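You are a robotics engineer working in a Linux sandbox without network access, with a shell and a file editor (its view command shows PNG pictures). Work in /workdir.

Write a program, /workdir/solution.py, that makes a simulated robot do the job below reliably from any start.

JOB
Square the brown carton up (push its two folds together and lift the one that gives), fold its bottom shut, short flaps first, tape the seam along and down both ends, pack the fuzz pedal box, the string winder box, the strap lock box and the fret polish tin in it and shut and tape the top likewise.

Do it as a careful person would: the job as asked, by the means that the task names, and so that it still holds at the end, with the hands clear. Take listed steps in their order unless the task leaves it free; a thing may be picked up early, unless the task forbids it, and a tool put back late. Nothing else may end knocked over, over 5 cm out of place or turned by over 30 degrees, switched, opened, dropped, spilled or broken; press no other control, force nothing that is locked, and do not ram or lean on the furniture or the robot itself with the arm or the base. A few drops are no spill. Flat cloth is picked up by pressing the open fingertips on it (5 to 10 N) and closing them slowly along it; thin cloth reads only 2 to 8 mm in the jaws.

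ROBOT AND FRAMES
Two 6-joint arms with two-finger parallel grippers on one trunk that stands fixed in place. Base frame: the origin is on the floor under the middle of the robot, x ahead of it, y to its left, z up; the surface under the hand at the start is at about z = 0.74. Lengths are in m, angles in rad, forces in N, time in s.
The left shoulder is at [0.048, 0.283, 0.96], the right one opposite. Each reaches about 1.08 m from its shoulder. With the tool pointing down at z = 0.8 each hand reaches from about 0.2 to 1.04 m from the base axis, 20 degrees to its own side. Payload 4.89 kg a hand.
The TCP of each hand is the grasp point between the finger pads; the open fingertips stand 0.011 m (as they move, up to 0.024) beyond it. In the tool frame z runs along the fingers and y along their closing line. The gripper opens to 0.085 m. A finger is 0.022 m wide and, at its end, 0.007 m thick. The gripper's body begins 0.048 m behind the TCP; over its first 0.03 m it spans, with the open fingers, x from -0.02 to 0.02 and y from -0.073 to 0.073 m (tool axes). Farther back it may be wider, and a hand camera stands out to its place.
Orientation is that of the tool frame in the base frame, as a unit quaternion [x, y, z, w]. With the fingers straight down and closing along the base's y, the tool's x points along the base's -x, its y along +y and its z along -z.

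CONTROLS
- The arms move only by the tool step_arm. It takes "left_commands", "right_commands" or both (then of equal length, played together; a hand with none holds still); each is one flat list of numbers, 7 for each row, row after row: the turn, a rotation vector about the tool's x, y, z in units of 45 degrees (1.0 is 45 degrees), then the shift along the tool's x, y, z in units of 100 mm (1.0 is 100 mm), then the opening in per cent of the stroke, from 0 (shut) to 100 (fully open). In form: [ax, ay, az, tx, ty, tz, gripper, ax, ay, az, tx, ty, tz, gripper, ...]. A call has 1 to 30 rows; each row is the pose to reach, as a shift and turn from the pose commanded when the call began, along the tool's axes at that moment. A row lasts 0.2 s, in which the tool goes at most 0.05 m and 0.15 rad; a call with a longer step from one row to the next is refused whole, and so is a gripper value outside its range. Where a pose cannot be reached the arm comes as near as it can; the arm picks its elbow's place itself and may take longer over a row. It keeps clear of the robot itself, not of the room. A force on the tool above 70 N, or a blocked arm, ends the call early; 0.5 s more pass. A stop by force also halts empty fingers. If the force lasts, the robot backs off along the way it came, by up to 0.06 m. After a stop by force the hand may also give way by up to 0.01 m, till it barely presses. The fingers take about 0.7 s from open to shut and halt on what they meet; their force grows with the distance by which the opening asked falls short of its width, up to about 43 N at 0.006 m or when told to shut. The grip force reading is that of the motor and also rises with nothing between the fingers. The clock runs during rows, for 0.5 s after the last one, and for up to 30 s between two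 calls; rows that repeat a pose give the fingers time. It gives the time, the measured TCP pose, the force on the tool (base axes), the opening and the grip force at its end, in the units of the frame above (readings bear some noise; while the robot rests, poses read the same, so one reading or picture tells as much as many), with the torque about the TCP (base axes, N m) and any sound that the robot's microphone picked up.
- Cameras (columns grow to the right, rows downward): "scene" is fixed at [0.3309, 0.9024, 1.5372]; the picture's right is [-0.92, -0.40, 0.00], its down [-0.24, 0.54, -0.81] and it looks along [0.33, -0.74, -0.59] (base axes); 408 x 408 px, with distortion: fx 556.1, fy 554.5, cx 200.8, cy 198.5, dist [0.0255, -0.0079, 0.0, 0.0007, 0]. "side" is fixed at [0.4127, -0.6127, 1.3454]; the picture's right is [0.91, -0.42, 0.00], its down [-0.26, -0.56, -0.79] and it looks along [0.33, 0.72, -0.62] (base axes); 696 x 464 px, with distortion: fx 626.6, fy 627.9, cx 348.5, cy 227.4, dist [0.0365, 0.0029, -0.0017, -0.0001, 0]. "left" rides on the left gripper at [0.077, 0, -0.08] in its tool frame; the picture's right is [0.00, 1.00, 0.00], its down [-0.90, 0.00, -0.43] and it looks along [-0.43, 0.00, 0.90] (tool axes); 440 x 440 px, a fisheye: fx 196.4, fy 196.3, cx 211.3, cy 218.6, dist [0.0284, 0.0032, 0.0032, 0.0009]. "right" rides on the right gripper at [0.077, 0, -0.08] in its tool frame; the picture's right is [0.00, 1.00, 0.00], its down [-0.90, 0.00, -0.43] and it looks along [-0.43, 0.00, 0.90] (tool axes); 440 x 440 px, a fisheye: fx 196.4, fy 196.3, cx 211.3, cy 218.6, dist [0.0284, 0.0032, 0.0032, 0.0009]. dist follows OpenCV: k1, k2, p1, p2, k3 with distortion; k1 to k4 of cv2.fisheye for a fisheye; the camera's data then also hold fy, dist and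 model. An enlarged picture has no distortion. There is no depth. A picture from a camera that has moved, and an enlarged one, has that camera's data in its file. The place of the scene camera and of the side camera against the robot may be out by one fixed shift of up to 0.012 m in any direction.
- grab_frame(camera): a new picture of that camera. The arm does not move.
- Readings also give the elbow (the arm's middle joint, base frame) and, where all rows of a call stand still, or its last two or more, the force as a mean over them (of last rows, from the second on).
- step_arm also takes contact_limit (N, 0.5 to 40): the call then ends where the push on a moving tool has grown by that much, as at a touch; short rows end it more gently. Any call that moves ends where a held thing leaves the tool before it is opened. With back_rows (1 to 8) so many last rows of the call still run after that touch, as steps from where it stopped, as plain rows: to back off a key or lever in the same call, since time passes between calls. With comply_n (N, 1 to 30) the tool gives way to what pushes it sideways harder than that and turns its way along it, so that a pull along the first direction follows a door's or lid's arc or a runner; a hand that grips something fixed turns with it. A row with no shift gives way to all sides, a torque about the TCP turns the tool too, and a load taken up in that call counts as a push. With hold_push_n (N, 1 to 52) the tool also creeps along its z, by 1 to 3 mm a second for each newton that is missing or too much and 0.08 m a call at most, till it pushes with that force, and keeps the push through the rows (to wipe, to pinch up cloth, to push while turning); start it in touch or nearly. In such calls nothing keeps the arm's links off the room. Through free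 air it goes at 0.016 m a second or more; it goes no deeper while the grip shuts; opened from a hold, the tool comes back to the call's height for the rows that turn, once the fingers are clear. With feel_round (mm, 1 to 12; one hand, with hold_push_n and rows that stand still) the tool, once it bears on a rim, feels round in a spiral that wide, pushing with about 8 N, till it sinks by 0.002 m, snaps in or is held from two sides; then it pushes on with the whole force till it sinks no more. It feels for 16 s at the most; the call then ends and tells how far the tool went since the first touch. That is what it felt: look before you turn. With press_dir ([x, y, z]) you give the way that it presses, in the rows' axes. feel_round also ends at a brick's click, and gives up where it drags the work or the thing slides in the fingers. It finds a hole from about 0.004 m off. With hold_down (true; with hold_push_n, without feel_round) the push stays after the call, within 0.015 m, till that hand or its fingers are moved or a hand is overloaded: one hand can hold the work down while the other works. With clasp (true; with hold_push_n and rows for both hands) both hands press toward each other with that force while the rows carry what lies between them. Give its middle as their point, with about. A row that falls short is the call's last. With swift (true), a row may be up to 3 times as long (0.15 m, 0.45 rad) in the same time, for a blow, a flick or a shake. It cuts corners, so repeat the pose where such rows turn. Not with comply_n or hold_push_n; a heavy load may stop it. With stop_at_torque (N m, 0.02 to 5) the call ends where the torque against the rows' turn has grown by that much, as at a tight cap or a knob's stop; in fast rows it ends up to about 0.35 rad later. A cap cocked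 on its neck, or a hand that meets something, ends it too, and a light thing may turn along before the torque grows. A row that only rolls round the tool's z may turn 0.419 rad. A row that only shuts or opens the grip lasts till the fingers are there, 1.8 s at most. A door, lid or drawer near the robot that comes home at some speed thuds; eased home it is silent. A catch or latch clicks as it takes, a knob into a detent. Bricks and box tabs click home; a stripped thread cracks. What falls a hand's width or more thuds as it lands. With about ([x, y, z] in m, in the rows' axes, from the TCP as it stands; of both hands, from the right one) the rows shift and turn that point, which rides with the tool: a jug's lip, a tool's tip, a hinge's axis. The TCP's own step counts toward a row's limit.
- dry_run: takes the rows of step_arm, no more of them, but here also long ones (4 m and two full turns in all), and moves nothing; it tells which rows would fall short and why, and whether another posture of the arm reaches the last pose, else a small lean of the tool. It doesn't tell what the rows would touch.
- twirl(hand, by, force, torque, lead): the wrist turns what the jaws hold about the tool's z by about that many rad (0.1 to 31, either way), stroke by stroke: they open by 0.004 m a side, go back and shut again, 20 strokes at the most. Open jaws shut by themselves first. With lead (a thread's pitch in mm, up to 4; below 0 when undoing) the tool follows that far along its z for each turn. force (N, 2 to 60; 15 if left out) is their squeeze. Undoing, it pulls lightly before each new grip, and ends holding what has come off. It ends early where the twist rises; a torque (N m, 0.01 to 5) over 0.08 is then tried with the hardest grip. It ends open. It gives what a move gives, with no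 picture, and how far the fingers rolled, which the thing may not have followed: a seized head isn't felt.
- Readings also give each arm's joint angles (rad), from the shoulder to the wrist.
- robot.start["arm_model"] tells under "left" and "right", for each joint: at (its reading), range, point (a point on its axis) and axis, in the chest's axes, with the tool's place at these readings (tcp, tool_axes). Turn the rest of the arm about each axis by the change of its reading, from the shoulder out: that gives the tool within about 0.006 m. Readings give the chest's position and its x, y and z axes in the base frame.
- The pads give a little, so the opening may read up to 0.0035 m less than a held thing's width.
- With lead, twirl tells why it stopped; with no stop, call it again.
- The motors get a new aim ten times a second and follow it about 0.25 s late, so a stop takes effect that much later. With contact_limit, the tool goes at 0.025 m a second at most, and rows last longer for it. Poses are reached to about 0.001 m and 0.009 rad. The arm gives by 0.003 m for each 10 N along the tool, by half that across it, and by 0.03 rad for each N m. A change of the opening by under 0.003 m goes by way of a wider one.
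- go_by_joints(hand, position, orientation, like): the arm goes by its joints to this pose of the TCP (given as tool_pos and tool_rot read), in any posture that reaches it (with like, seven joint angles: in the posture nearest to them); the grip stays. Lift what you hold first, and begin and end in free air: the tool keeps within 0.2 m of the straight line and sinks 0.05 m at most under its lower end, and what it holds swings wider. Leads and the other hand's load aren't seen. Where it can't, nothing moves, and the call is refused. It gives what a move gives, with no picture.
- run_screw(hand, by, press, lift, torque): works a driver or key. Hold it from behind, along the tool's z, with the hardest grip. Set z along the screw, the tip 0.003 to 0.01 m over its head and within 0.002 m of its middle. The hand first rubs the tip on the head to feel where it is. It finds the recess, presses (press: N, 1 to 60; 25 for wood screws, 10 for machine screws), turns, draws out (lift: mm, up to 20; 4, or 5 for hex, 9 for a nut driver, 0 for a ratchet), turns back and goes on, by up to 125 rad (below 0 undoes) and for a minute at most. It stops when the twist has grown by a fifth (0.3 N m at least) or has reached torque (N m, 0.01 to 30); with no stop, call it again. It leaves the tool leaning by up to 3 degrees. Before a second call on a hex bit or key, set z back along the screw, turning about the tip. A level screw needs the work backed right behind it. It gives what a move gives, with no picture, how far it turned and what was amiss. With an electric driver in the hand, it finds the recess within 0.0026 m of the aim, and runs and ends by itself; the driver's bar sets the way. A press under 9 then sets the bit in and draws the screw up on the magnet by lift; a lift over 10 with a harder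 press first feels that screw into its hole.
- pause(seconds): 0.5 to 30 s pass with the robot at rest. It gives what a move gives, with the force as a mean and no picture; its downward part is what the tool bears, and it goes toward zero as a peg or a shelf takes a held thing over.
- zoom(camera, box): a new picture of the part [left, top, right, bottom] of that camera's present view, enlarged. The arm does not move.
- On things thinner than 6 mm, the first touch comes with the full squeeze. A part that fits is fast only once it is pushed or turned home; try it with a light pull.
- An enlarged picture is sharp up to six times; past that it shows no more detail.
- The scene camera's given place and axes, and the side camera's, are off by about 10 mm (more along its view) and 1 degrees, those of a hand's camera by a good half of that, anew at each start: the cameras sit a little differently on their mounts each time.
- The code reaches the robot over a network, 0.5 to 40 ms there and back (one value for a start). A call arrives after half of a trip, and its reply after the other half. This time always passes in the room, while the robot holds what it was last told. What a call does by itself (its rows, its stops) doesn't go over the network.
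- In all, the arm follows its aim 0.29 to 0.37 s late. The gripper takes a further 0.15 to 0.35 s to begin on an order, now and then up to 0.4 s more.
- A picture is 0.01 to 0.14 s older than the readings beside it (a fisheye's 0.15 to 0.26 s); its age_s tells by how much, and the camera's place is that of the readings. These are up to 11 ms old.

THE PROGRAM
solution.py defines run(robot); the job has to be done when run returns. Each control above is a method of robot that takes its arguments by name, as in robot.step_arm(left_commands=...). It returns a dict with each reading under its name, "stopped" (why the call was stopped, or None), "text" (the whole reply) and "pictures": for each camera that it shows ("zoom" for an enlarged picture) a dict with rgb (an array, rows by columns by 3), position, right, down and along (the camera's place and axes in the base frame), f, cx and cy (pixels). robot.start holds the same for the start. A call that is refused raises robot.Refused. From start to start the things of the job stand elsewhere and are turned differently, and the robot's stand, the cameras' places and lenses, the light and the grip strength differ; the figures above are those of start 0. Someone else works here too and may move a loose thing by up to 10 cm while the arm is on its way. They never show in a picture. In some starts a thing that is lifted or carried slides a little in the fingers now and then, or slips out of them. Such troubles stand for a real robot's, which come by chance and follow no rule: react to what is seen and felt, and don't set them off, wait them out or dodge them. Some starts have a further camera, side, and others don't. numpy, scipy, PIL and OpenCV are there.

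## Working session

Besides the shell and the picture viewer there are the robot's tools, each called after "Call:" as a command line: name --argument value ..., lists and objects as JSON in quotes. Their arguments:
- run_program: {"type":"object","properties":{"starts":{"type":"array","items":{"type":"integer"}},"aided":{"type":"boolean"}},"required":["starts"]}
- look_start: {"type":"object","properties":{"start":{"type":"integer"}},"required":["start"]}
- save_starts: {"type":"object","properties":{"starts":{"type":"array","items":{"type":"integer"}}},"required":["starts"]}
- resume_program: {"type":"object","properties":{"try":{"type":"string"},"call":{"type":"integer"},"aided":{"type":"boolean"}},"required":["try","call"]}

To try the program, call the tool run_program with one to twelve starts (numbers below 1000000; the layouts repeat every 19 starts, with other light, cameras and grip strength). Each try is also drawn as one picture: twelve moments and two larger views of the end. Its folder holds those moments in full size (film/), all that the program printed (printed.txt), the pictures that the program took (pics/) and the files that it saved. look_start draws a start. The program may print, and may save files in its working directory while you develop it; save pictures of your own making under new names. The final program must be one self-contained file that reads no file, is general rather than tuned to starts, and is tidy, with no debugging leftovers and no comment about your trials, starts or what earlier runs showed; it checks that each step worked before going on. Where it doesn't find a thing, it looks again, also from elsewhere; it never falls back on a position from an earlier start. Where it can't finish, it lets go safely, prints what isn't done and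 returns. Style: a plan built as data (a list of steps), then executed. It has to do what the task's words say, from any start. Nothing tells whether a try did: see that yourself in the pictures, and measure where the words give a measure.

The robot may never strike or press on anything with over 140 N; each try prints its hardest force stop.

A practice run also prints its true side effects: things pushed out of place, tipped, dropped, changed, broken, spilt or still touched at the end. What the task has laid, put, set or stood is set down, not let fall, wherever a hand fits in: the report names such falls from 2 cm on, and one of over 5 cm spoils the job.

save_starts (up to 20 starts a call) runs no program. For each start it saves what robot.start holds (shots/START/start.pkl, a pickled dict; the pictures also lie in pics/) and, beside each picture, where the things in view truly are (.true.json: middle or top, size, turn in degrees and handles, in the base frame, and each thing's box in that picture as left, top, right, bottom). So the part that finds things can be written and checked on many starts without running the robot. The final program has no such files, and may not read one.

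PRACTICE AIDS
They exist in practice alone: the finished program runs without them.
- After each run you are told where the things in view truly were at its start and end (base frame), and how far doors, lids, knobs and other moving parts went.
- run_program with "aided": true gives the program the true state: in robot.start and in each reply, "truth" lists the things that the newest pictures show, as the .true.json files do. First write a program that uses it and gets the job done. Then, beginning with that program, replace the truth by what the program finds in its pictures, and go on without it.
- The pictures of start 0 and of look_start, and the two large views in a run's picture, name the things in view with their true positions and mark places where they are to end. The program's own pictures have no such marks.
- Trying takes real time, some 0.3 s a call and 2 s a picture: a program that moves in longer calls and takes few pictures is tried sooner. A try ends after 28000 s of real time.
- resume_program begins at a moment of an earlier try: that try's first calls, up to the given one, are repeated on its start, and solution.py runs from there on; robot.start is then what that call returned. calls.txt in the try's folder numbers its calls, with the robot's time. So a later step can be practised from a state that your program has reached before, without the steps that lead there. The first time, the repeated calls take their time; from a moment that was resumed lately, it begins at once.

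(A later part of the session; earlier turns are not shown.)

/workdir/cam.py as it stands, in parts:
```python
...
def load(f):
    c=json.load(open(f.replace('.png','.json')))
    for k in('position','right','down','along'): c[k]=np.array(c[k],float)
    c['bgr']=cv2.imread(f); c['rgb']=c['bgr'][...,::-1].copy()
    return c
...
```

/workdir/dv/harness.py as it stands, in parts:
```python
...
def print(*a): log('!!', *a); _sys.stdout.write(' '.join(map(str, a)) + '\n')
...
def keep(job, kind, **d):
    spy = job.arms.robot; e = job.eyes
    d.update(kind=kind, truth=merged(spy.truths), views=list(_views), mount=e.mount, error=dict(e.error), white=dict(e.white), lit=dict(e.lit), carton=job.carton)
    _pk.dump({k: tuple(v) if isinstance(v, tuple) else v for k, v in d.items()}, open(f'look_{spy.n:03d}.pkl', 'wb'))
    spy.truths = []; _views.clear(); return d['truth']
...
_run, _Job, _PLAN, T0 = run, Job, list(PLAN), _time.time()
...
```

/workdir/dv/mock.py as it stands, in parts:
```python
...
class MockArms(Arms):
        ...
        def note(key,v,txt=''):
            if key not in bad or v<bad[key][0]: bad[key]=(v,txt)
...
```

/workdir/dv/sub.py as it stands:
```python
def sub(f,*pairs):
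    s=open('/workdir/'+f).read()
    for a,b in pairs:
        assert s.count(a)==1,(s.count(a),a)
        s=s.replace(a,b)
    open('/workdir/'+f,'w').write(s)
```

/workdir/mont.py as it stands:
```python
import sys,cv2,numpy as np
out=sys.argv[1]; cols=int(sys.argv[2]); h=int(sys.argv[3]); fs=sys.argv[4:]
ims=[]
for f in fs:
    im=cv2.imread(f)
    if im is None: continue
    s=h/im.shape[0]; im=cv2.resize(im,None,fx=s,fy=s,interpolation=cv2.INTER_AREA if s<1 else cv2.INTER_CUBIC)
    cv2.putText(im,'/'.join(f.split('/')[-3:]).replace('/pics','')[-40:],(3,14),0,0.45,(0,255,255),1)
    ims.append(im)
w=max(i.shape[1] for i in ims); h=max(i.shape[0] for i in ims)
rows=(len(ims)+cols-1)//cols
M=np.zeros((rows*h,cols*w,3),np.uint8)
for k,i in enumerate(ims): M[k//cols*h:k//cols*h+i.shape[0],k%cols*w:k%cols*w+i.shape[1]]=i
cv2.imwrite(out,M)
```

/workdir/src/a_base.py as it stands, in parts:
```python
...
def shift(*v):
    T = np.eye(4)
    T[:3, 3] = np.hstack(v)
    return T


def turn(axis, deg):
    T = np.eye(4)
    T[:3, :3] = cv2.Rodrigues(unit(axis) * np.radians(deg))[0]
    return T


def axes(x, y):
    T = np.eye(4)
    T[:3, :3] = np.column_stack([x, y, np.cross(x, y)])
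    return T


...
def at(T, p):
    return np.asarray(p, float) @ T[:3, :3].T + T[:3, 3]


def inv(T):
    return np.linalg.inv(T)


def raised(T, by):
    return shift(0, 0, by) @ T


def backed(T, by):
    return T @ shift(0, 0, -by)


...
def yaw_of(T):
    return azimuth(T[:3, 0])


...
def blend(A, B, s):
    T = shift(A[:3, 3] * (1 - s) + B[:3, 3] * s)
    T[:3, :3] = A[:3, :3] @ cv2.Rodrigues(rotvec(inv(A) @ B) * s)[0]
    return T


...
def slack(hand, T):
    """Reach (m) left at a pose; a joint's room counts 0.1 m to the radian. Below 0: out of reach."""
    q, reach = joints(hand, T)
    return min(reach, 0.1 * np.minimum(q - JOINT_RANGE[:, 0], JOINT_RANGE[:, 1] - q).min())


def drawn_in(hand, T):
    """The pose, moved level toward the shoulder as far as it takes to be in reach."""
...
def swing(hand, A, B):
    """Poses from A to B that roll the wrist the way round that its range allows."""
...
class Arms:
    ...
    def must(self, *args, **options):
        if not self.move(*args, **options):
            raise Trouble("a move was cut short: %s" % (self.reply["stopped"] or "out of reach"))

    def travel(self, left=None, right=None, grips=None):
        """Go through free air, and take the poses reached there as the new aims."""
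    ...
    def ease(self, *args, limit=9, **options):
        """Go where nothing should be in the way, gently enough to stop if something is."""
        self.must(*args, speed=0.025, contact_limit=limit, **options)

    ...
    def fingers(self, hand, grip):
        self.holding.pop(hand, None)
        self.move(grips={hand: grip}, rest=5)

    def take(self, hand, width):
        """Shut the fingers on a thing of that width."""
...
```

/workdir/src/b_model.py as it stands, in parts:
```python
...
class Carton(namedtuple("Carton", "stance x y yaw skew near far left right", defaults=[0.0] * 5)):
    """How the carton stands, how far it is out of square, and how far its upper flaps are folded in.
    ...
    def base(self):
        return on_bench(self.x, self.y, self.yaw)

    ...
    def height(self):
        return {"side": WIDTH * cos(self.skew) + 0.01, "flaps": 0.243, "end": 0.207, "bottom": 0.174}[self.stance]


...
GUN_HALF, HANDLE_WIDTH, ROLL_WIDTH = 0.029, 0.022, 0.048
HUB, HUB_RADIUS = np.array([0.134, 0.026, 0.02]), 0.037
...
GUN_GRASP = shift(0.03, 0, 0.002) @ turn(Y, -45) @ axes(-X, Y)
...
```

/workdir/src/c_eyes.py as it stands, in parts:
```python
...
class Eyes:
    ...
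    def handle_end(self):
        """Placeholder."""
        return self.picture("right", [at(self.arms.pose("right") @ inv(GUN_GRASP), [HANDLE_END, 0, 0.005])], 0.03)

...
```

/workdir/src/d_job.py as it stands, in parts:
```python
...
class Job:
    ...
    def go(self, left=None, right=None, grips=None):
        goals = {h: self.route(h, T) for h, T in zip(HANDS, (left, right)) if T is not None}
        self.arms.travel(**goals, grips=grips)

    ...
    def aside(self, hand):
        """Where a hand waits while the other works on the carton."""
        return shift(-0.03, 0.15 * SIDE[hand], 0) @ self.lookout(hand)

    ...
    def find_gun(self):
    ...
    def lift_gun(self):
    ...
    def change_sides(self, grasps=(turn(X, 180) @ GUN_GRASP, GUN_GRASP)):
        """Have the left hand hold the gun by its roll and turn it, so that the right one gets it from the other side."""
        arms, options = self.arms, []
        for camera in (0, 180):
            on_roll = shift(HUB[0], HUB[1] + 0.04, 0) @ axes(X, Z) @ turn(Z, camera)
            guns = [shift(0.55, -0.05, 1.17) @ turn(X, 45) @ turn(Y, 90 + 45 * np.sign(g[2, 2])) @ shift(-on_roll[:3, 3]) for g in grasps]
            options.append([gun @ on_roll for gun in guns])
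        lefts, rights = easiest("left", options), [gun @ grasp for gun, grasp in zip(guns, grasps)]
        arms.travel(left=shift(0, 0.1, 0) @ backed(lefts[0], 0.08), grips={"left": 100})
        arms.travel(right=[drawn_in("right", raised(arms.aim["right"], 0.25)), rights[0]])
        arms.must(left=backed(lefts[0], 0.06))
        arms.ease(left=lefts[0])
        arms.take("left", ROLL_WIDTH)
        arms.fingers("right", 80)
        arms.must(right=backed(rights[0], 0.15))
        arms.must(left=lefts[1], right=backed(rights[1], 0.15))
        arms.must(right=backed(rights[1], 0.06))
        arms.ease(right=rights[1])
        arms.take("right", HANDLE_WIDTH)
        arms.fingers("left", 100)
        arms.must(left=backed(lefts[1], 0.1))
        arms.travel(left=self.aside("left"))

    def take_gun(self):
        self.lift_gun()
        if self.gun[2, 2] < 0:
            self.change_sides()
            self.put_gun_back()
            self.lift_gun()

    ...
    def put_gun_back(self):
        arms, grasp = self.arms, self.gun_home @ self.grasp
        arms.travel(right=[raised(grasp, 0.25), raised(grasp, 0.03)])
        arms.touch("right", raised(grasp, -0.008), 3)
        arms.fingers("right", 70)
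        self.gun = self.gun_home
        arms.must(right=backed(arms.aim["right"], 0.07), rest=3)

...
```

```bash
cd /workdir && cat > /tmp/e1.py <<'EOF'
exec(open('/workdir/dv/sub.py').read())
s=open('src/d_job.py').read()
a=s.index('        arms, options = self.arms, []\n        for camera in (0, 180):')
b=s.index('    def take_gun(self):')
new='''        arms, on_roll = self.arms, shift(HUB[0], HUB[1] + 0.04, 0) @ axes(X, Z)
        between = shift(0.6, -0.1, 1.17) @ turn(X, 45) @ turn(Z, 25)
        guns = [between @ turn(Y, 90 + 45 * np.sign(grasp[2, 2])) @ shift(-on_roll[:3, 3]) for grasp in grasps]
        lefts, rights = [gun @ on_roll for gun in guns], [gun @ grasp for gun, grasp in zip(guns, grasps)]
        arms.travel(left=shift(0, 0.1, 0) @ backed(lefts[0], 0.08), grips={"left": 100})
        arms.travel(right=[drawn_in("right", raised(arms.aim["right"], 0.3)), rights[0]])
        arms.must(left=backed(lefts[0], 0.06))
        arms.ease(left=lefts[0])
        arms.take("left", ROLL_WIDTH)
        arms.fingers("right", 80)
        arms.must(right=backed(rights[0], 0.15))
        arms.travel(left=lefts[1], right=backed(rights[1], 0.15))
        arms.must(left=lefts[1], right=backed(rights[1], 0.06))
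        arms.ease(right=rights[1])
        arms.take("right", HANDLE_WIDTH)
        arms.fingers("left", 100)
        arms.must(left=backed(lefts[1], 0.1))
        arms.travel(right=drawn_in("right", raised(self.gun_home @ grasps[1], 0.36)))
        arms.travel(left=self.aside("left"))

'''
open('src/d_job.py','w').write(s[:a]+new+s[b:])
EOF
python3 /tmp/e1.py; cat mk; cat dv/harness.py; ls runs | tail -30; cat runs/052_start21/calls.txt | head -5; ls runs/052_start21
```

```text
#!/usr/bin/env python3
"""mk [LAST [RUN STEP]]: build a development solution.py; mk final: the plain one"""
import sys,glob,pickle,base64,os,py_compile
os.chdir('/workdir'); a=sys.argv[1:]
parts=[open(f'src/{f}.py').read() for f in('a_base','b_model','c_eyes','d_job')]; s=''.join(parts)
if a[:1]==['final']: s=''.join(l for l in s.splitlines(True) if 'if DEBUG:' not in l)
else:
    j0=''.join(parts[:3]).count('\n')+1; state=''
    if len(a)>1:
        d=glob.glob(f'runs/{a[1]}*')[0]; raw=open(f'{d}/state_{int(a[2]):02d}.pkl','rb').read(); state=base64.b64encode(raw).decode()
        print('resume',os.path.basename(d),'call',pickle.loads(raw)['n'])
    s+=open('dv/harness.py').read()+f"JOB0,JOB1={j0},{j0+parts[3].count(chr(10))}\nLAST={a[0] if a else 99}\nSTATE='{state}'\n"
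    if os.environ.get('X'): s+=open(os.environ['X']).read()
open('solution.py','w').write(s); py_compile.compile('solution.py',doraise=True)

# ================================================================ development only
import pickle as _pk, base64 as _b64, sys as _sys, traceback as _tb, time as _time
from scipy.optimize import least_squares as _lsq
DEBUG = True
PEEK = (14, 29)
np.set_printoptions(precision=3, suppress=True, linewidth=200)
_log = open('log.txt', 'w')
def log(*a): _log.write(' '.join(map(str, a)) + '\n'); _log.flush()
def fm(v, n=0): return '(' + ','.join(f'{x:.{n}f}' for x in np.ravel(v)) + ')'
def fc(c): return f'{c.stance} {c.x*1000:.0f},{c.y*1000:.0f} y{c.yaw:.1f} s{c.skew:.1f} f{fm(c[5:])}'
def _line():
    f = _sys._getframe(); out = []
    while f:
        if f.f_code.co_filename == _line.__code__.co_filename and JOB0 <= f.f_lineno <= JOB1 and f.f_code.co_name not in ('go', 'look_at', 'bring_over'):
            out.append(f'{f.f_code.co_name[:6]}:{f.f_lineno-JOB0+1}')
        f = f.f_back
    return out[0] if out else ''
_SKIP = ('time', 'tool_pos', 'tool_rot', 'ft_force', 'ft_torque', 'finger_gap', 'gripper_force', 'joint angles', 'elbow', 'chest position', 'chest axes', 'mean force', 'stops so far')
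class Spy:
    def __init__(s, robot, n):
        s.r = robot; s.n = n; s.start = robot.start; s.Refused = robot.Refused; s.truths = []; s.shots = []
    def __getattr__(s, name):
        f = getattr(s.r, name)
        def call(**kw):
            o = f(**kw); s.n += 1
            if name in ('zoom', 'grab_frame'):
                s.truths.append(o.get('truth')); s.shots.append(s.n)
            else:
                m = ''
                for h in HANDS:
                    if h + '_commands' in kw or name != 'step_arm':
                        F = o.get(h + '_mean force', o[h + '_ft_force'])
                        m += f" {h[0]}{fm(np.array(o[h+'_tool_pos'])*1000)} F{fm(F,1)} g{o[h+'_finger_gap']*1000:.0f}"
                log(f"[{s.n}] {_line()}{m}")
                for ln in o['text'].split('\n'):
                    if ln and ln.split(':')[0].replace('left_', '').replace('right_', '') not in _SKIP and 'joints allow' not in ln and 'still pressing' not in ln:
                        log('    >>', 'touch' if 'changed by as much as was asked' in ln else ln[:260])
            return o
        return call
def merged(truths):
    out = {}
    for tr in truths:
        for t in tr or []: out[t['name']] = t
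    return out
def true_carton(tr, g):
    walls = [t['centre'] for n, t in tr.items() if n == 'brown carton' or n.endswith(' wall')]
    flaps = [t for n, t in tr.items() if n.endswith(' flap')]
    if not walls: return None
    names = list(HINGE)
    def pts(c): return np.array([c.wall(n)[:3, 3] for n in names] + [at(c.wall(n), [0, 0, e * HINGE[n]]) for e in (1, -1) for n in names])
    P = np.array(walls + [t['pivot'] for t in flaps]); best = None
    for dyaw, dx, dy in [(0, 0, 0)] + list(product((-25, 0, 25), (-.04, .04), (-.04, .04))):
        c = g._replace(yaw=g.yaw + dyaw, x=g.x + dx, y=g.y + dy)
        for _ in range(3):
            D = np.linalg.norm(pts(c)[None] - P[:, None], axis=2); D[:len(walls), 4:] = 9; D[len(walls):, :4] = 9; k = D.argmin(1)
            mk = lambda v: g._replace(x=v[0], y=v[1], yaw=v[2], skew=v[3])
            r = _lsq(lambda v: np.r_[(pts(mk(v))[k] - P).ravel(), (v[3] - g.skew) * 1e-5], [c.x, c.y, c.yaw, c.skew], x_scale=[.01, .01, 5, 5]); c = mk(r.x)
        if best is None or r.cost < best[0]: best = (r.cost, c, k)
        if r.cost < 2e-5: break
    cost, c, k = best; low = {}
    for t, j in zip(flaps, k[len(walls):]):
        if j < 8: c = c._replace(**{names[j - 4]: t['now']})
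        else: low[names[j - 8][0]] = t['now']
    true_carton.note = f'rms{np.sqrt(2*cost/len(P))*1000:.1f} tilt{tr["brown carton"]["tilt"] if "brown carton" in tr else "?"} low{low}'
    return c
def true_gun(tr):
    t = tr.get('red tape gun')
    return t and shift(t['handles'][0]) @ turn(Z, t['yaw'])
def true_item(tr, i):
    t = tr.get(i.name)
    return t and on_bench(*t['centre'][:2], t['yaw'])
def note(*a): log('     ', *a)
def print(*a): log('!!', *a); _sys.stdout.write(' '.join(map(str, a)) + '\n')
_picture = Eyes.picture
_views = []
def _spy_picture(s, hand, *a):
    zoom = []; robot = s.arms.robot; f = robot.zoom
    robot.zoom = lambda **k: zoom.append(f(**k)) or zoom[0]
    v = _picture(s, hand, *a); del robot.zoom
    _views.append(dict(hand=hand, rgb=zoom[0]['pictures']['zoom']['rgb'], given=v.given, tool=v.tool, f=v.f, centre=v.centre)); return v
Eyes.picture = _spy_picture
def keep(job, kind, **d):
    spy = job.arms.robot; e = job.eyes
    d.update(kind=kind, truth=merged(spy.truths), views=list(_views), mount=e.mount, error=dict(e.error), white=dict(e.white), lit=dict(e.lit), carton=job.carton)
    _pk.dump({k: tuple(v) if isinstance(v, tuple) else v for k, v in d.items()}, open(f'look_{spy.n:03d}.pkl', 'wb'))
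    spy.truths = []; _views.clear(); return d['truth']
def dT(A, B, per=360):
    if A is None: return 'NONE'
    if B is None: return fm(A[:2, 3] * 1e3) + f' y{yaw_of(A):.0f}'
    return f'{fm(A[:2,3]*1e3)} y{yaw_of(A):.0f} err{fm((A[:2,3]-B[:2,3])*1e3,1)} {wrap(yaw_of(A)-yaw_of(B),per):+.1f}'
def seen_carton(job, share, c, kind='carton'):
    tr = keep(job, kind, guess=job.carton, seen=c); t = true_carton(tr, c); m = ''
    if t: m = f' err({(c.x-t.x)*1e3:+.1f},{(c.y-t.y)*1e3:+.1f}) y{c.yaw-t.yaw:+.1f} s{c.skew-t.skew:+.1f} true f{fm(t[5:])} {true_carton.note[:14]}'
    log(f'   SEEN {share:.2f}', fc(c), m)
def seen_bench(job):
    job.arms.robot.truths.append(job.arms.robot.start.get('truth')); tr = keep(job, 'bench')
    log('   SEEN bench', job.edge, job.carton and fc(job.carton), 'gun', dT(job.gun, true_gun(tr)), *[i.name[:5] + dT(job.items.get(i.name) and job.items[i.name].pose, true_item(tr, i), 180) for i in ITEMS])
def seen_gun(job, G): log('   SEEN gun', dT(G, true_gun(keep(job, 'gun', guess=job.gun))))
def seen_item(job, i, T, kind='item'):
    tr = keep(job, kind, guess=job.items[i.name].pose, item=i); t = tr.get(i.name)
    log('   SEEN', kind, i.name[:6], 'ON SIDE' if T and T.size[1] < T.size[2] else '', dT(T and T.pose, true_item(tr, i), 180), f"z{t['centre'][2]} t{t['tilt']}" if t else '')
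_carry_out = carry_out
def carry_out(job, *entry):
    k = _PLAN.index(entry); spy = job.arms.robot
    log(f'== {k} {entry[0]} ({_time.time()-T0:.0f} s)')
    _carry_out(job, *entry)
    if k in PEEK:
        t = job.carton.wall('near')[:3, 3]
        job.go(right=job.eyes.facing(t, t + [-0.2, -0.06, 0.17])); job.eyes.picture('right', [t], 0.14); keep(job, 'peek', guess=job.carton); job.go(right=job.lookout('right'))
    d = {a: b for a, b in job.__dict__.items() if a not in ('arms', 'eyes', 'views') and not isinstance(b, View)}
    d['carton'] = tuple(d['carton']); d.update({k: {n: tuple(i) for n, i in d[k].items()} for k in ('items', 'packed')})
    _pk.dump(dict(job=d, arms={a: getattr(job.arms, a) for a in ('aim', 'grip', 'holding')}, eyes={a: b for a, b in job.eyes.__dict__.items() if a != 'arms'}, n=spy.n, step=k + 1), open(f'state_{k+1:02d}.pkl', 'wb'))
_run, _Job, _PLAN, T0 = run, Job, list(PLAN), _time.time()
def run(robot):
    global Job
    st = _pk.loads(_b64.b64decode(STATE)) if STATE else None
    spy = Spy(robot, st['n'] if st else 0); PLAN[:] = _PLAN[st['step'] if st else 0:LAST + 1]
    if st:
        job = _Job.__new__(_Job); job.__dict__.update(dict(gun_home=None, grasp=GUN_GRASP, handle=None), **st['job']); job.arms = Arms(spy); job.arms.__dict__.update(st['arms']); job.views = []
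        job.eyes = Eyes.__new__(Eyes); job.eyes.__dict__.update(st['eyes']); job.eyes.arms = job.arms
        job.carton = Carton(*job.carton); job.__dict__.update({k: {n: Item(*T) if isinstance(T, tuple) else i._replace(pose=T) for i in ITEMS for n, T in st['job'].get(k, {}).items() if n == i.name} for k in ('items', 'packed')})
        Job = lambda robot: job
    try: _run(spy)
    except Exception: log('CRASH', _tb.format_exc()[-900:])
    log(f'== end ({_time.time()-T0:.0f} s)')
046_start8
047_start14
047_start4
048_start13
048_start14
049_start13
050_start1
050_start10
050_start13
050_start14
050_start17
050_start6
051_start1
051_start10
051_start12
051_start13
051_start16
051_start17
051_start2
051_start8
052_start21
052_start22
052_start23
052_start24
052_start26
052_start28
052_start30
052_start31
052_start34
052_start37
1 2.3 s step_arm
2 2.3 s zoom
3 2.3 s zoom
4 11.0 s step_arm
5 15.6 s step_arm
calls.txt
film
film.png
log.txt
look_003.pkl
look_022.pkl
look_031.pkl
look_039.pkl
look_051.pkl
look_061.pkl
look_074.pkl
look_083.pkl
look_092.pkl
look_101.pkl
look_116.pkl
look_118.pkl
look_151.pkl
look_168.pkl
look_185.pkl
look_187.pkl
look_191.pkl
look_200.pkl
look_202.pkl
look_204.pkl
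look_216.pkl
look_218.pkl
look_224.pkl
look_226.pkl
look_228.pkl
look_230.pkl
look_242.pkl
look_244.pkl
look_246.pkl
look_249.pkl
look_262.pkl
look_264.pkl
look_272.pkl
look_274.pkl
look_276.pkl
look_279.pkl
look_292.pkl
look_294.pkl
look_303.pkl
look_312.pkl
look_321.pkl
look_336.pkl
look_338.pkl
look_370.pkl
look_376.pkl
pics
printed.txt
solution.py
state_01.pkl
state_02.pkl
state_03.pkl
state_04.pkl
state_05.pkl
state_06.pkl
state_07.pkl
state_08.pkl
state_09.pkl
state_10.pkl
state_11.pkl
state_12.pkl
state_13.pkl
state_14.pkl
state_15.pkl
state_16.pkl
state_17.pkl
state_18.pkl
state_19.pkl
state_20.pkl
state_21.pkl
state_22.pkl
state_23.pkl
state_24.pkl
state_25.pkl
state_26.pkl
state_27.pkl
state_28.pkl
state_29.pkl
state_30.pkl
```

```bash
cd /workdir && cat > /tmp/x.py <<'EOF'

def _shot(job, name):
    o = job.arms.robot.grab_frame(camera='right')
    cv2.imwrite(name + '.png', o['pictures']['right']['rgb'][..., ::-1])
    job.eyes.handle_end(); tr = keep(job, 'handle')
    note(name, tr.get('red tape gun'))
_tg = _Job.take_gun
def _exp(job):
    arms = job.arms
    for k, (th, dx) in enumerate(((0, 0), (5, 0), (-5, 0))):
        gun = job.find_gun(); job.gun_home = gun
        job.grasp = shift(0.03 + dx, 0, 0.002) @ turn(Y, -45 + th) @ axes(-X, Y)
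        grasp = gun @ job.grasp
        job.go(right=backed(grasp, 0.07), grips={"right": 80}); arms.ease(right=grasp); arms.take("right", HANDLE_WIDTH)
        _shot(job, f'h{k}a')
        arms.must(right=raised(grasp, 0.2), speed=0.06, rest=4)
        _shot(job, f'h{k}b')
        job.put_gun_back()
    job.lift_gun()
    job.change_sides(grasps=(GUN_GRASP, turn(X, 180) @ GUN_GRASP))
    job.put_gun_back()
    _tg(job)
_PLAN[10] = (_PLAN[10][0], _exp, _PLAN[10][2])
EOF
X=/tmp/x.py ./mk 12 052_start21 10
```

```text
resume 052_start21 call 116
```

Call:
resume_program --try "052_start21" --call 116 --aided true

```text
start 21: the program ran to its end; ended at 598 s after 87 calls; force stops 0; side effects: none; picture: runs/053_start21/film.png
truly, at the start (base frame, m): brown carton middle [0.756, -0.158, 0.742], turned -85.0 degrees; fuzz pedal box middle [0.882, 0.14, 0.761], turned 153.0 degrees; brown carton inside top [0.712, -0.162, 0.813], turned -85.0 degrees; string winder box middle [0.838, 0.02, 0.755], turned -78.0 degrees; strap lock box middle [0.697, 0.024, 0.753], turned -117.0 degrees; fret polish tin middle [0.957, 0.039, 0.755], turned 63.0 degrees; bridge saddle middle [0.54, 0.205, 0.749], turned -90.0 degrees; bass knob middle [0.596, 0.205, 0.749], turned -90.0 degrees; bridge saddle middle [0.54, 0.26, 0.749], turned -90.0 degrees; bridge thumb nut middle [0.596, 0.26, 0.75], turned -90.0 degrees; brown carton back bottom flap middle [0.682, -0.305, 0.751], turned to 0.0 degrees (shut 90.0, open 0.0); brown carton right bottom flap middle [0.689, -0.335, 0.744], turned to -0.0 degrees (shut 90.0, open 0.0); brown carton back wall middle [0.768, -0.298, 0.751], turned to 178.0 degrees (shut 90.0, open 0.0); bass knob middle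 [0.652, 0.26, 0.749], turned -90.0 degrees; brown carton right wall middle [0.771, -0.328, 0.744], turned to 2.0 degrees (shut 90.0, open 0.0); bridge saddle middle [0.54, 0.315, 0.749], turned -90.0 degrees
truly, at the end (base frame, m): brown carton middle [0.704, -0.332, 0.861], turned -22.0 degrees; fuzz pedal box middle [0.882, 0.14, 0.761], turned 153.0 degrees; brown carton inside top [0.731, -0.265, 0.906], turned -22.0 degrees; string winder box middle [0.838, 0.02, 0.755], turned -78.0 degrees; strap lock box middle [0.697, 0.024, 0.753], turned -117.0 degrees; fret polish tin middle [0.957, 0.039, 0.755], turned 63.0 degrees; brown carton front bottom flap middle [0.714, -0.309, 0.938], turned to 43.7 degrees (shut 90.0, open 0.0); brown carton back bottom flap middle [0.753, -0.227, 0.934], turned to 52.6 degrees (shut 90.0, open 0.0); brown carton left bottom flap middle [0.672, -0.242, 0.909], turned to 88.2 degrees (shut 90.0, open 0.0); brown carton right bottom flap middle [0.796, -0.29, 0.909], turned to 88.5 degrees (shut 90.0, open 0.0); brown carton back wall middle [0.763, -0.201, 0.861], turned to 92.2 degrees (shut 90.0, open 0.0); brown carton left wall middle [0.64, -0.228, 0.861], turned to 87.8 degrees (shut 90.0, open 0.0); brown carton front top flap middle [0.705, -0.331, 0.775], turned to 1.4 degrees (shut 90.0, open 0.0); brown carton back top flap middle [0.763, -0.202, 0.775], turned to 1.9 degrees (shut 90.0, open 0.0); brown carton left top flap middle [0.64, -0.228, 0.779], turned to 0.0 degrees (shut 90.0, open 0.0); brown carton right top flap middle [0.828, -0.305, 0.779], turned to -0.0 degrees (shut 90.0, open 0.0)
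truly, parts that move: brown carton back bottom flap turns from 90 (shut) to 0 (open) degrees: 0 at the start, -0.9 to 90.3 on the way, 52.6 at the end; brown carton right bottom flap turns from 90 (shut) to 0 (open) degrees: -0 at the start, -0 to 113.6 on the way, 88.5 at the end; brown carton back wall turns from 90 (shut) to 0 (open) degrees: 178 at the start, 46.2 to 178 on the way, 92.2 at the end; brown carton right wall turns from 90 (shut) to 0 (open) degrees: 2 at the start, 2 to 133.8 on the way, 87.8 at the end; brown carton left wall turns from 90 (shut) to 0 (open) degrees: 2 at the start, 2 to 133.8 on the way, 87.8 at the end; brown carton left top flap turns from 90 (shut) to 0 (open) degrees: 0 at the start, 0 to 0 on the way, 0 at the end; brown carton left bottom flap turns from 90 (shut) to 0 (open) degrees: 0 at the start, 0 to 114.2 on the way, 88.2 at the end; brown carton right top flap turns from 90 (shut) to 0 (open) degrees: -0 at the start, -0 to -0 on the way, -0 at the end
take the tape gun for the bottom: a move was cut short: out of reach
take the tape gun for the bottom: a move was cut short: out of reach
take the tape gun for the bottom: a move was cut short: out of reach
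Stopped at 'take the tape gun for the bottom': it did not work in three goes.
Not done: take the tape gun for the bottom; tape the bottom; put the tape gun back after the bottom.
```

```bash
cd /workdir && cut -c1-230 runs/053_start21/log.txt | head -90; ls runs/053_start21
```

```text
== 10 take the tape gun for the bottom (619 s)
[117] find_g:323 l(678,47,1134) F(0.2,-0.1,-0.3) g0 r(771,-596,992) F(-0.5,-0.3,-0.1) g0
      spot 0.91 0 (0.91,0.41)
   SEEN gun (721,-587) y8 err(-2.3,0.8) +0.2
[119] carry_:656 r(700,-590,820) F(-0.0,-0.1,-0.1) g68
[120] carry_:656 r(751,-583,771) F(-0.6,-0.8,0.5) g68
[121] carry_:656 r(751,-584,771) F(0.2,-0.1,-0.2) g22
      h0a {'name': 'red tape gun', 'centre': [0.813, -0.558, 0.769], 'size': [0.307, 0.125, 0.058], 'yaw': 8.0, 'tilt': 0, 'foot_top_z': [0.74, 0.798], 'handles': [[0.723, -0.587, 0.769]]}
[124] carry_:656 r(750,-583,971) F(-0.0,0.2,-4.1) g22
      h0b {'name': 'red tape gun', 'centre': [0.812, -0.556, 0.968], 'size': [0.307, 0.125, 0.058], 'yaw': 8.0, 'tilt': 1, 'foot_top_z': [0.938, 0.999], 'handles': [[0.722, -0.587, 0.969]]}
[127] put_gu:377 r(750,-584,801) F(0.2,-0.1,-4.6) g22
[128] put_gu:378 r(751,-582,772) F(-0.3,-0.6,-3.3) g22
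    >> touch
[129] put_gu:379 r(751,-582,772) F(-0.1,-0.1,-0.3) g60
[130] put_gu:381 r(702,-590,822) F(-0.5,-0.1,0.2) g60
[131] find_g:323 l(678,47,1134) F(-0.2,-0.2,0.0) g0 r(788,-591,990) F(0.0,-0.1,-0.4) g60
      spot 0.93 0 (0.93,0.41)
   SEEN gun (721,-586) y9 err(-1.8,0.8) +0.5
[133] carry_:656 r(707,-588,824) F(0.1,-0.1,-0.2) g68
[134] carry_:656 r(750,-581,772) F(-1.0,0.2,0.4) g68
[135] carry_:656 r(750,-582,772) F(0.2,-0.4,0.0) g22
      h1a {'name': 'red tape gun', 'centre': [0.813, -0.555, 0.769], 'size': [0.307, 0.125, 0.058], 'yaw': 8.0, 'tilt': 0, 'foot_top_z': [0.74, 0.798], 'handles': [[0.723, -0.585, 0.769]]}
[138] carry_:656 r(750,-582,971) F(-0.2,-0.1,-3.9) g22
      h1b {'name': 'red tape gun', 'centre': [0.813, -0.555, 0.967], 'size': [0.307, 0.125, 0.058], 'yaw': 8.0, 'tilt': 1, 'foot_top_z': [0.934, 1.0], 'handles': [[0.723, -0.586, 0.969]]}
[141] put_gu:377 r(749,-582,801) F(-0.0,-0.3,-4.3) g22
[142] put_gu:378 r(750,-581,792) F(-1.0,-0.2,-1.9) g22
    >> touch
[143] put_gu:379 r(750,-581,792) F(0.0,0.1,-0.3) g60
[144] put_gu:381 r(706,-588,846) F(-0.2,-0.1,0.3) g60
[145] find_g:323 l(678,47,1134) F(-0.4,-0.1,-0.1) g0 r(788,-588,991) F(-0.1,-0.3,0.2) g60
      spot 0.92 0 (0.92,0.41)
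   SEEN gun (721,-593) y11 err(-1.8,1.2) +0.2
[147] carry_:656 r(698,-599,816) F(0.3,-0.4,-0.2) g69
[148] carry_:656 r(750,-587,771) F(0.0,0.4,0.0) g69
[149] carry_:656 r(750,-587,771) F(0.2,-0.3,0.5) g23
      h2a {'name': 'red tape gun', 'centre': [0.812, -0.558, 0.769], 'size': [0.307, 0.125, 0.058], 'yaw': 11.0, 'tilt': 0, 'foot_top_z': [0.74, 0.798], 'handles': [[0.723, -0.592, 0.769]]}
[152] carry_:656 r(750,-586,970) F(-0.0,0.2,-4.1) g23
      h2b {'name': 'red tape gun', 'centre': [0.812, -0.557, 0.968], 'size': [0.307, 0.125, 0.058], 'yaw': 11.0, 'tilt': 0, 'foot_top_z': [0.938, 0.998], 'handles': [[0.723, -0.591, 0.969]]}
[155] put_gu:377 r(750,-587,800) F(0.2,-0.3,-4.4) g23
[156] put_gu:378 r(750,-586,771) F(0.3,0.2,-2.2) g23
    >> touch
[157] put_gu:379 r(750,-586,771) F(0.0,0.1,-0.3) g60
[158] put_gu:381 r(698,-597,816) F(-0.3,-0.2,0.2) g60
[159] find_g:323 l(678,47,1134) F(-0.1,-0.0,-0.0) g0 r(783,-591,991) F(0.4,0.3,-0.2) g60
      spot 0.92 0 (0.92,0.41)
   SEEN gun (721,-591) y11 err(-1.6,0.2) +1.0
[161] lift_g:336 r(703,-595,821) F(0.1,-0.2,-0.2) g68
[162] lift_g:337 r(750,-584,770) F(0.0,0.0,0.1) g68
[163] lift_g:338 r(750,-584,770) F(0.2,-0.4,0.6) g22
[165] lift_g:340 r(750,-585,830) F(0.0,0.4,-4.0) g22
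      gun torque (-0.08,0.33,-0.01)
[166] change:349 l(567,51,1221) F(-0.1,0.1,-0.1) g85
[167] change:350 r(560,-217,1157) F(-0.3,0.5,-4.0) g22
[168] change:351 l(573,-62,1209) F(0.7,0.7,0.4) g85
[169] change:352 l(598,-100,1170) F(0.4,0.8,0.2) g85
[170] change:353 l(598,-100,1170) F(-1.6,1.1,-0.3) g50
[171] change:354 r(560,-216,1157) F(0.3,-0.2,-0.1) g68
[172] change:355 r(564,-323,1264) F(0.7,0.3,0.2) g68
[173] change:356 l(598,-100,1170) F(0.1,0.2,0.1) g50 r(694,-280,1307) F(0.1,0.0,-0.2) g68
[174] change:357 l(600,-100,1171) F(-1.7,0.0,-1.1) g50 r(693,-216,1246) F(-0.3,0.0,-0.3) g68
[175] change:358 r(693,-173,1203) F(0.0,0.5,1.0) g68
[176] change:359 r(693,-174,1202) F(1.1,-1.2,-0.0) g22
[177] change:360 l(600,-100,1171) F(-0.1,0.1,-0.1) g85
[178] change:361 l(558,-36,1234) F(-0.3,0.2,0.2) g85
[179] change:362 r(720,-380,1164) F(-1.2,0.7,0.2) g22
[180] change:362 r(738,-494,1144) F(-0.1,0.6,-0.3) g22
    >> right hand out of reach, approached as far as the arm can: row 17 (row 17: joint 4 at its end (1 is at the shoulder); short by 0.004 m and 0.07 rad)
!! take the tape gun for the bottom: a move was cut short: out of reach
[181] let_go:82 r(738,-493,1225) F(0.2,-0.9,-3.7) g22
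[182] put_gu:377 r(751,-582,800) F(0.2,-0.1,-4.7) g22
[183] put_gu:378 r(750,-586,774) F(0.4,0.9,-2.3) g22
    >> touch
[184] put_gu:379 r(750,-587,773) F(-0.0,-0.0,-0.2) g60
[185] put_gu:381 r(702,-596,823) F(-0.2,0.1,0.1) g60
[186] let_go:91 l(541,-11,1259) F(-0.8,0.5,-0.9) g85 r(674,-601,850) F(0.6,0.9,-0.2) g60
[187] let_go:93 l(707,-104,1133) F(0.3,-0.0,-0.1) g85 r(712,-424,1132) F(-0.3,0.4,0.1) g60
[188] find_g:323 l(680,47,1134) F(0.0,0.2,0.2) g85 r(784,-592,990) F(0.2,0.2,-0.3) g60
      spot 0.68 1 (0.00,0.68)
   SEEN gun (719,-591) y12 err(-0.9,1.2) -0.0
[190] carry_:656 r(719,-593,1044) F(-0.5,-0.6,0.6) g68
[191] carry_:656 r(720,-594,1044) F(0.8,-0.7,0.3) g68
    >> right hand out of reach, approached as far as the arm can: row 1 (row 1: joint 4 at its end (1 is at the shoulder); short by 0.004 m and 0.122 rad)
!! take the tape gun for the bottom: a move was cut short: out of reach
[192] let_go:91 l(677,52,1142) F(0.2,-0.7,0.2) g85 r(717,-594,1045) F(-0.1,-0.2,-0.9) g68
    >> right hand out of reach, approached as far as the arm can: row 1 (row 1: joint 4 at its end (1 is at the shoulder); short by 0.007 m and 0.0 rad)
[193] let_go:93 l(703,-72,1136) F(-0.4,-0.8,0.2) g85 r(710,-459,1115) F(-0.2,0.4,0.0) g68
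[194] let_go:93 l(708,-103,1135) F(0.1,-0.1,0.0) g85 r(708,-426,1133) F(-0.0,0.1,0.1) g68
[195] find_g:323 l(678,46,1135) F(-0.2,-0.1,-0.1) g85 r(782,-589,991) F(0.0,-0.2,-0.2) g68
      spot 0.67 1 (0.00,0.67)
   SEEN gun (719,-591) y12 err(-0.7,1.2) -0.1
calls.txt
film
film.png
h0a.png
h0b.png
h1a.png
h1b.png
h2a.png
h2b.png
log.txt
look_118.pkl
look_123.pkl
look_126.pkl
look_132.pkl
look_137.pkl
look_140.pkl
look_146.pkl
look_151.pkl
look_154.pkl
look_160.pkl
look_189.pkl
look_196.pkl
pics
printed.txt
solution.py
```

```bash
cd /workdir && D=runs/053_start21 && python3 mont.py v/a.png 3 440 $D/h0a.png $D/h1a.png $D/h2a.png $D/h0b.png $D/h1b.png $D/h2b.png; ls $D/pics | head -20
```

```text
149_zoom.json
149_zoom.png
151_zoom.json
151_zoom.png
155_right.json
155_right.png
156_zoom.json
156_zoom.png
159_right.json
159_right.png
160_zoom.json
160_zoom.png
166_zoom.json
166_zoom.png
171_right.json
171_right.png
172_zoom.json
172_zoom.png
174_right.json
174_right.png
```

View /workdir/v/a.png

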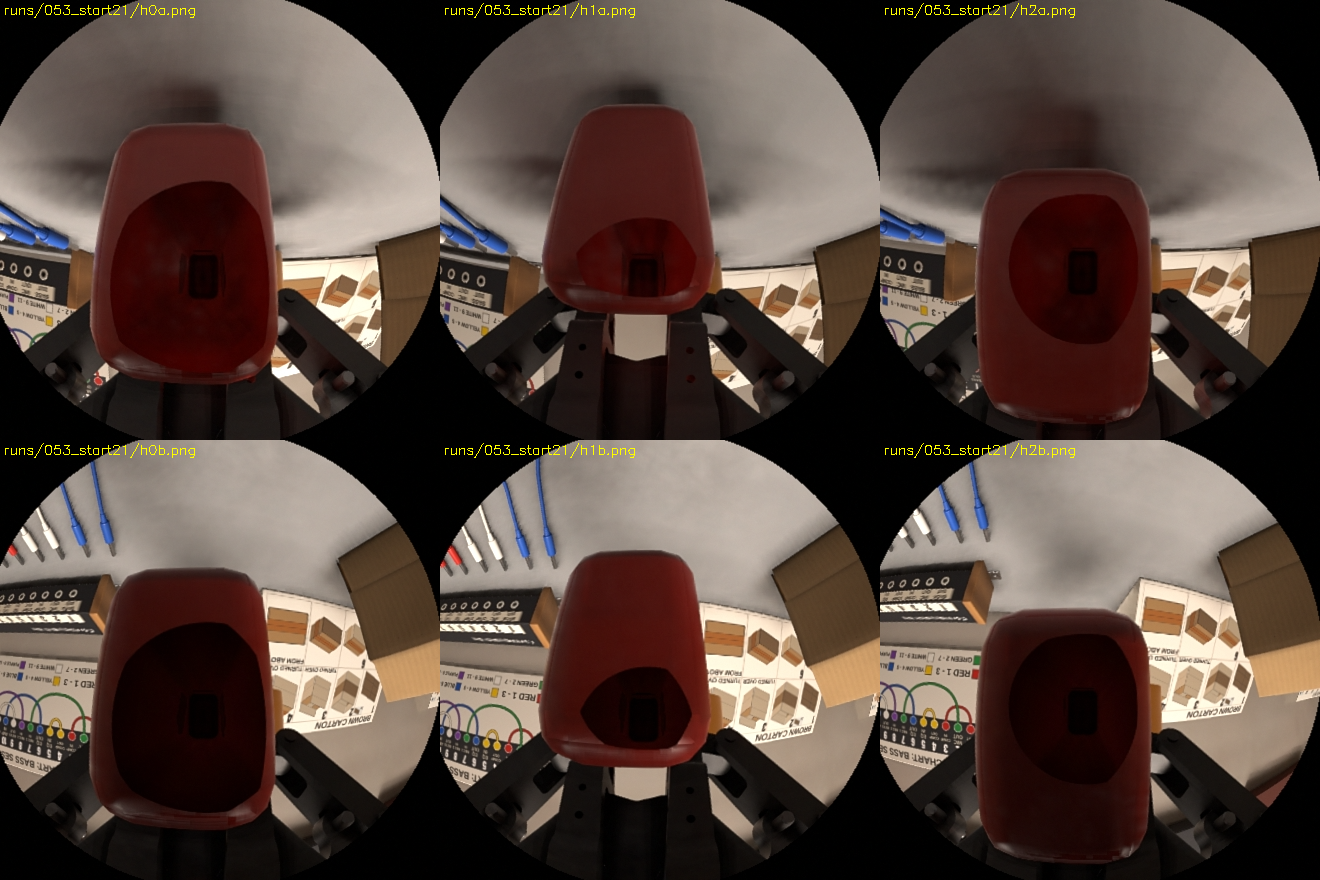

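```bash
cd /workdir && cat > /tmp/t1.py <<'EOF'
exec(''.join(open(f'/workdir/src/{f}.py').read() for f in('a_base','b_model','c_eyes','d_job')))
np.set_printoptions(precision=3,suppress=True,linewidth=200)
import glob,pickle
on_roll = shift(HUB[0], HUB[1] + 0.04, 0) @ axes(X, Z)
between = shift(0.6, -0.1, 1.17) @ turn(X, 45) @ turn(Z, 25)
grasps=(turn(X, 180) @ GUN_GRASP, GUN_GRASP)
guns = [between @ turn(Y, 90 + 45 * np.sign(g[2, 2])) @ shift(-on_roll[:3, 3]) for g in grasps]
rights=[a@b for a,b in zip(guns,grasps)]
box=np.array([(x,y,z) for x in np.linspace(-0.06,0.247,8) for y in (-0.045,0.08) for z in(-.029,.029)])
homes=[]
for f in sorted(glob.glob('runs/05[0-2]_start*/state_11.pkl')):
    s=pickle.load(open(f,'rb'))['job']; homes.append((f[5:16],s['gun'],Carton(*s['carton'])))
def clear(c,T,g):
    p=at(inv(c.base())@T@inv(g),box); half=np.array([.11,.08,c.height()])
    return np.linalg.norm(np.maximum(np.abs(p)-half,0),axis=1).min()
def path(stops):
    out=[]
    for A,B in zip(stops,stops[1:]):
        w=[A]+swing('right',A,B)
        for a,b in zip(w,w[1:]): out+=[blend(a,b,s) for s in(.33,.67,1)]
    return out
for name,home,c in homes:
    G=home@GUN_GRASP; row=[]
    for up in (0.25,0.3):
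        P=path([raised(G,.06),drawn_in('right',raised(G,up)),rights[0]])
        row+=[min(slack('right',T) for T in P)*1e3,min(clear(c,T,grasps[0]) for T in P)*1e3]
    for mid in ([],[shift(0,-0.2,0)@rights[1]],[shift(0,-0.25,-0.05)@rights[1]]):
        P=path([rights[1]]+mid+[raised(G,.25)])
        row+=[min(slack('right',T) for T in P)*1e3,min(clear(c,T,grasps[1]) for T in P)*1e3]
    print(name,home[:2,3],round(yaw_of(home)),np.round(row))
EOF
python3 /tmp/t1.py
```

```text
050_start10 [ 0.666 -0.548] 5 [48.  0. 48.  0. 68. 27. 66. 40. 66. 18.]
050_start14 [ 0.826 -0.477] -3 [48. 33. 48. 36. 68. 24. 66. 63. 66. 44.]
050_start17 [ 0.816 -0.634] 7 [48.  0. 48.  0. 68. 22. 66. 26. 66.  2.]
050_start6/ [ 0.764 -0.498] 5 [48.  0. 48.  0. 68. 24. 66. 62. 66. 38.]
051_start1/ [ 0.816 -0.447] 6 [48. 52. 48. 54. 67. 34. 66. 64. 66. 51.]
051_start10 [ 0.667 -0.549] 6 [48.  0. 48.  0. 68. 28. 66. 40. 66. 18.]
051_start12 [ 0.729 -0.598] -4 [48.  0. 48.  0. 68. 18. 66. 31. 66. 15.]
051_start13 [ 0.845 -0.554] 11 [48.  0. 48.  0. 67. 21. 66. 44. 66. 31.]
051_start16 [ 0.684 -0.546] 3 [48.  0. 48.  0. 68. 20. 66. 49. 66. 23.]
051_start17 [ 0.816 -0.634] 7 [48.  0. 48.  0. 68. 22. 66. 27. 66.  0.]
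051_start2/ [ 0.721 -0.587] 8 [48.  0. 48.  0. 68. 23. 66. 32. 66. 15.]
051_start8/ [ 0.774 -0.577] 5 [48.  0. 48.  0. 68. 28. 66. 38. 66. 18.]
052_start21 [ 0.721 -0.587] 8 [48.  0. 48.  0. 68. 23. 66. 31. 66.  9.]
052_start22 [ 0.715 -0.448] 6 [48.  2. 48.  5. 67. 27. 66. 63. 66. 42.]
052_start23 [ 0.659 -0.463] -2 [48.  0. 48.  0. 64. 27. 64. 63. 64. 36.]
052_start24 [ 0.715 -0.447] 5 [48.  2. 48.  5. 68. 28. 66. 63. 66. 43.]
052_start26 [ 0.724 -0.399] -13 [48. 27. 48. 28. 69. 31. 66. 63. 66. 50.]
052_start28 [ 0.714 -0.498] 5 [48.  0. 48.  0. 68. 21. 66. 58. 66. 33.]
052_start31 [ 0.728 -0.598] -4 [48.  0. 48.  0. 68. 16. 66. 26. 66.  7.]
052_start34 [ 0.664 -0.548] 5 [48.  0. 48.  0. 68. 26. 66. 41. 66. 19.]
052_start37 [ 0.764 -0.468] 18 [48.  5. 48.  5. 67. 28. 66. 56. 66. 41.]
```

```bash
cd /workdir && sed -i '/^for name,home,c in homes:/,$d' /tmp/t1.py && cat >> /tmp/t1.py <<'EOF'
homes=homes[:13:1]
print([r[:3,3] for r in rights],[at(g,box)[:,2].min() for g in guns])
res=[]
for off in product((-0.1,0),(-0.15,-0.25,-0.35),(0,0.06,0.12)):
    a=[];b=[]
    for name,home,c in homes:
        G=home@GUN_GRASP
        P=path([raised(G,.06),raised(G,.25),shift(off)@rights[0],rights[0]])
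        a.append((min(slack('right',T) for T in P)*1e3,min(clear(c,T,grasps[0]) for T in P)*1e3))
        P=path([rights[1],shift(off)@rights[1],raised(G,.25)])
        b.append((min(slack('right',T) for T in P)*1e3,min(clear(c,T,grasps[1]) for T in P)*1e3))
    print(off,np.min(a,0).round(),np.min(b,0).round())
EOF
python3 /tmp/t1.py
```

```text
[array([ 0.693, -0.174,  1.202]), array([ 0.563, -0.217,  1.159])] [np.float64(1.0101149745986981), np.float64(1.045614908584917)]
(-0.1, -0.15, 0) [48. 28.] [66. 22.]
(-0.1, -0.15, 0.06) [48. 34.] [66. 50.]
(-0.1, -0.15, 0.12) [48. 34.] [66. 69.]
(-0.1, -0.25, 0) [48. 29.] [66. 44.]
(-0.1, -0.25, 0.06) [48. 34.] [66. 63.]
(-0.1, -0.25, 0.12) [48. 34.] [66. 69.]
(-0.1, -0.35, 0) [48. 27.] [67. 53.]
(-0.1, -0.35, 0.06) [48. 34.] [67. 66.]
(-0.1, -0.35, 0.12) [45. 34.] [67. 69.]
(0, -0.15, 0) [48.  0.] [66. 25.]
(0, -0.15, 0.06) [48. 11.] [66. 56.]
(0, -0.15, 0.12) [44. 34.] [66. 69.]
(0, -0.25, 0) [48. 27.] [66. 32.]
(0, -0.25, 0.06) [48. 34.] [66. 66.]
(0, -0.25, 0.12) [20. 34.] [66. 69.]
(0, -0.35, 0) [48. 27.] [66. 57.]
(0, -0.35, 0.06) [28. 33.] [66. 66.]
(0, -0.35, 0.12) [-13.  34.] [66. 69.]
```

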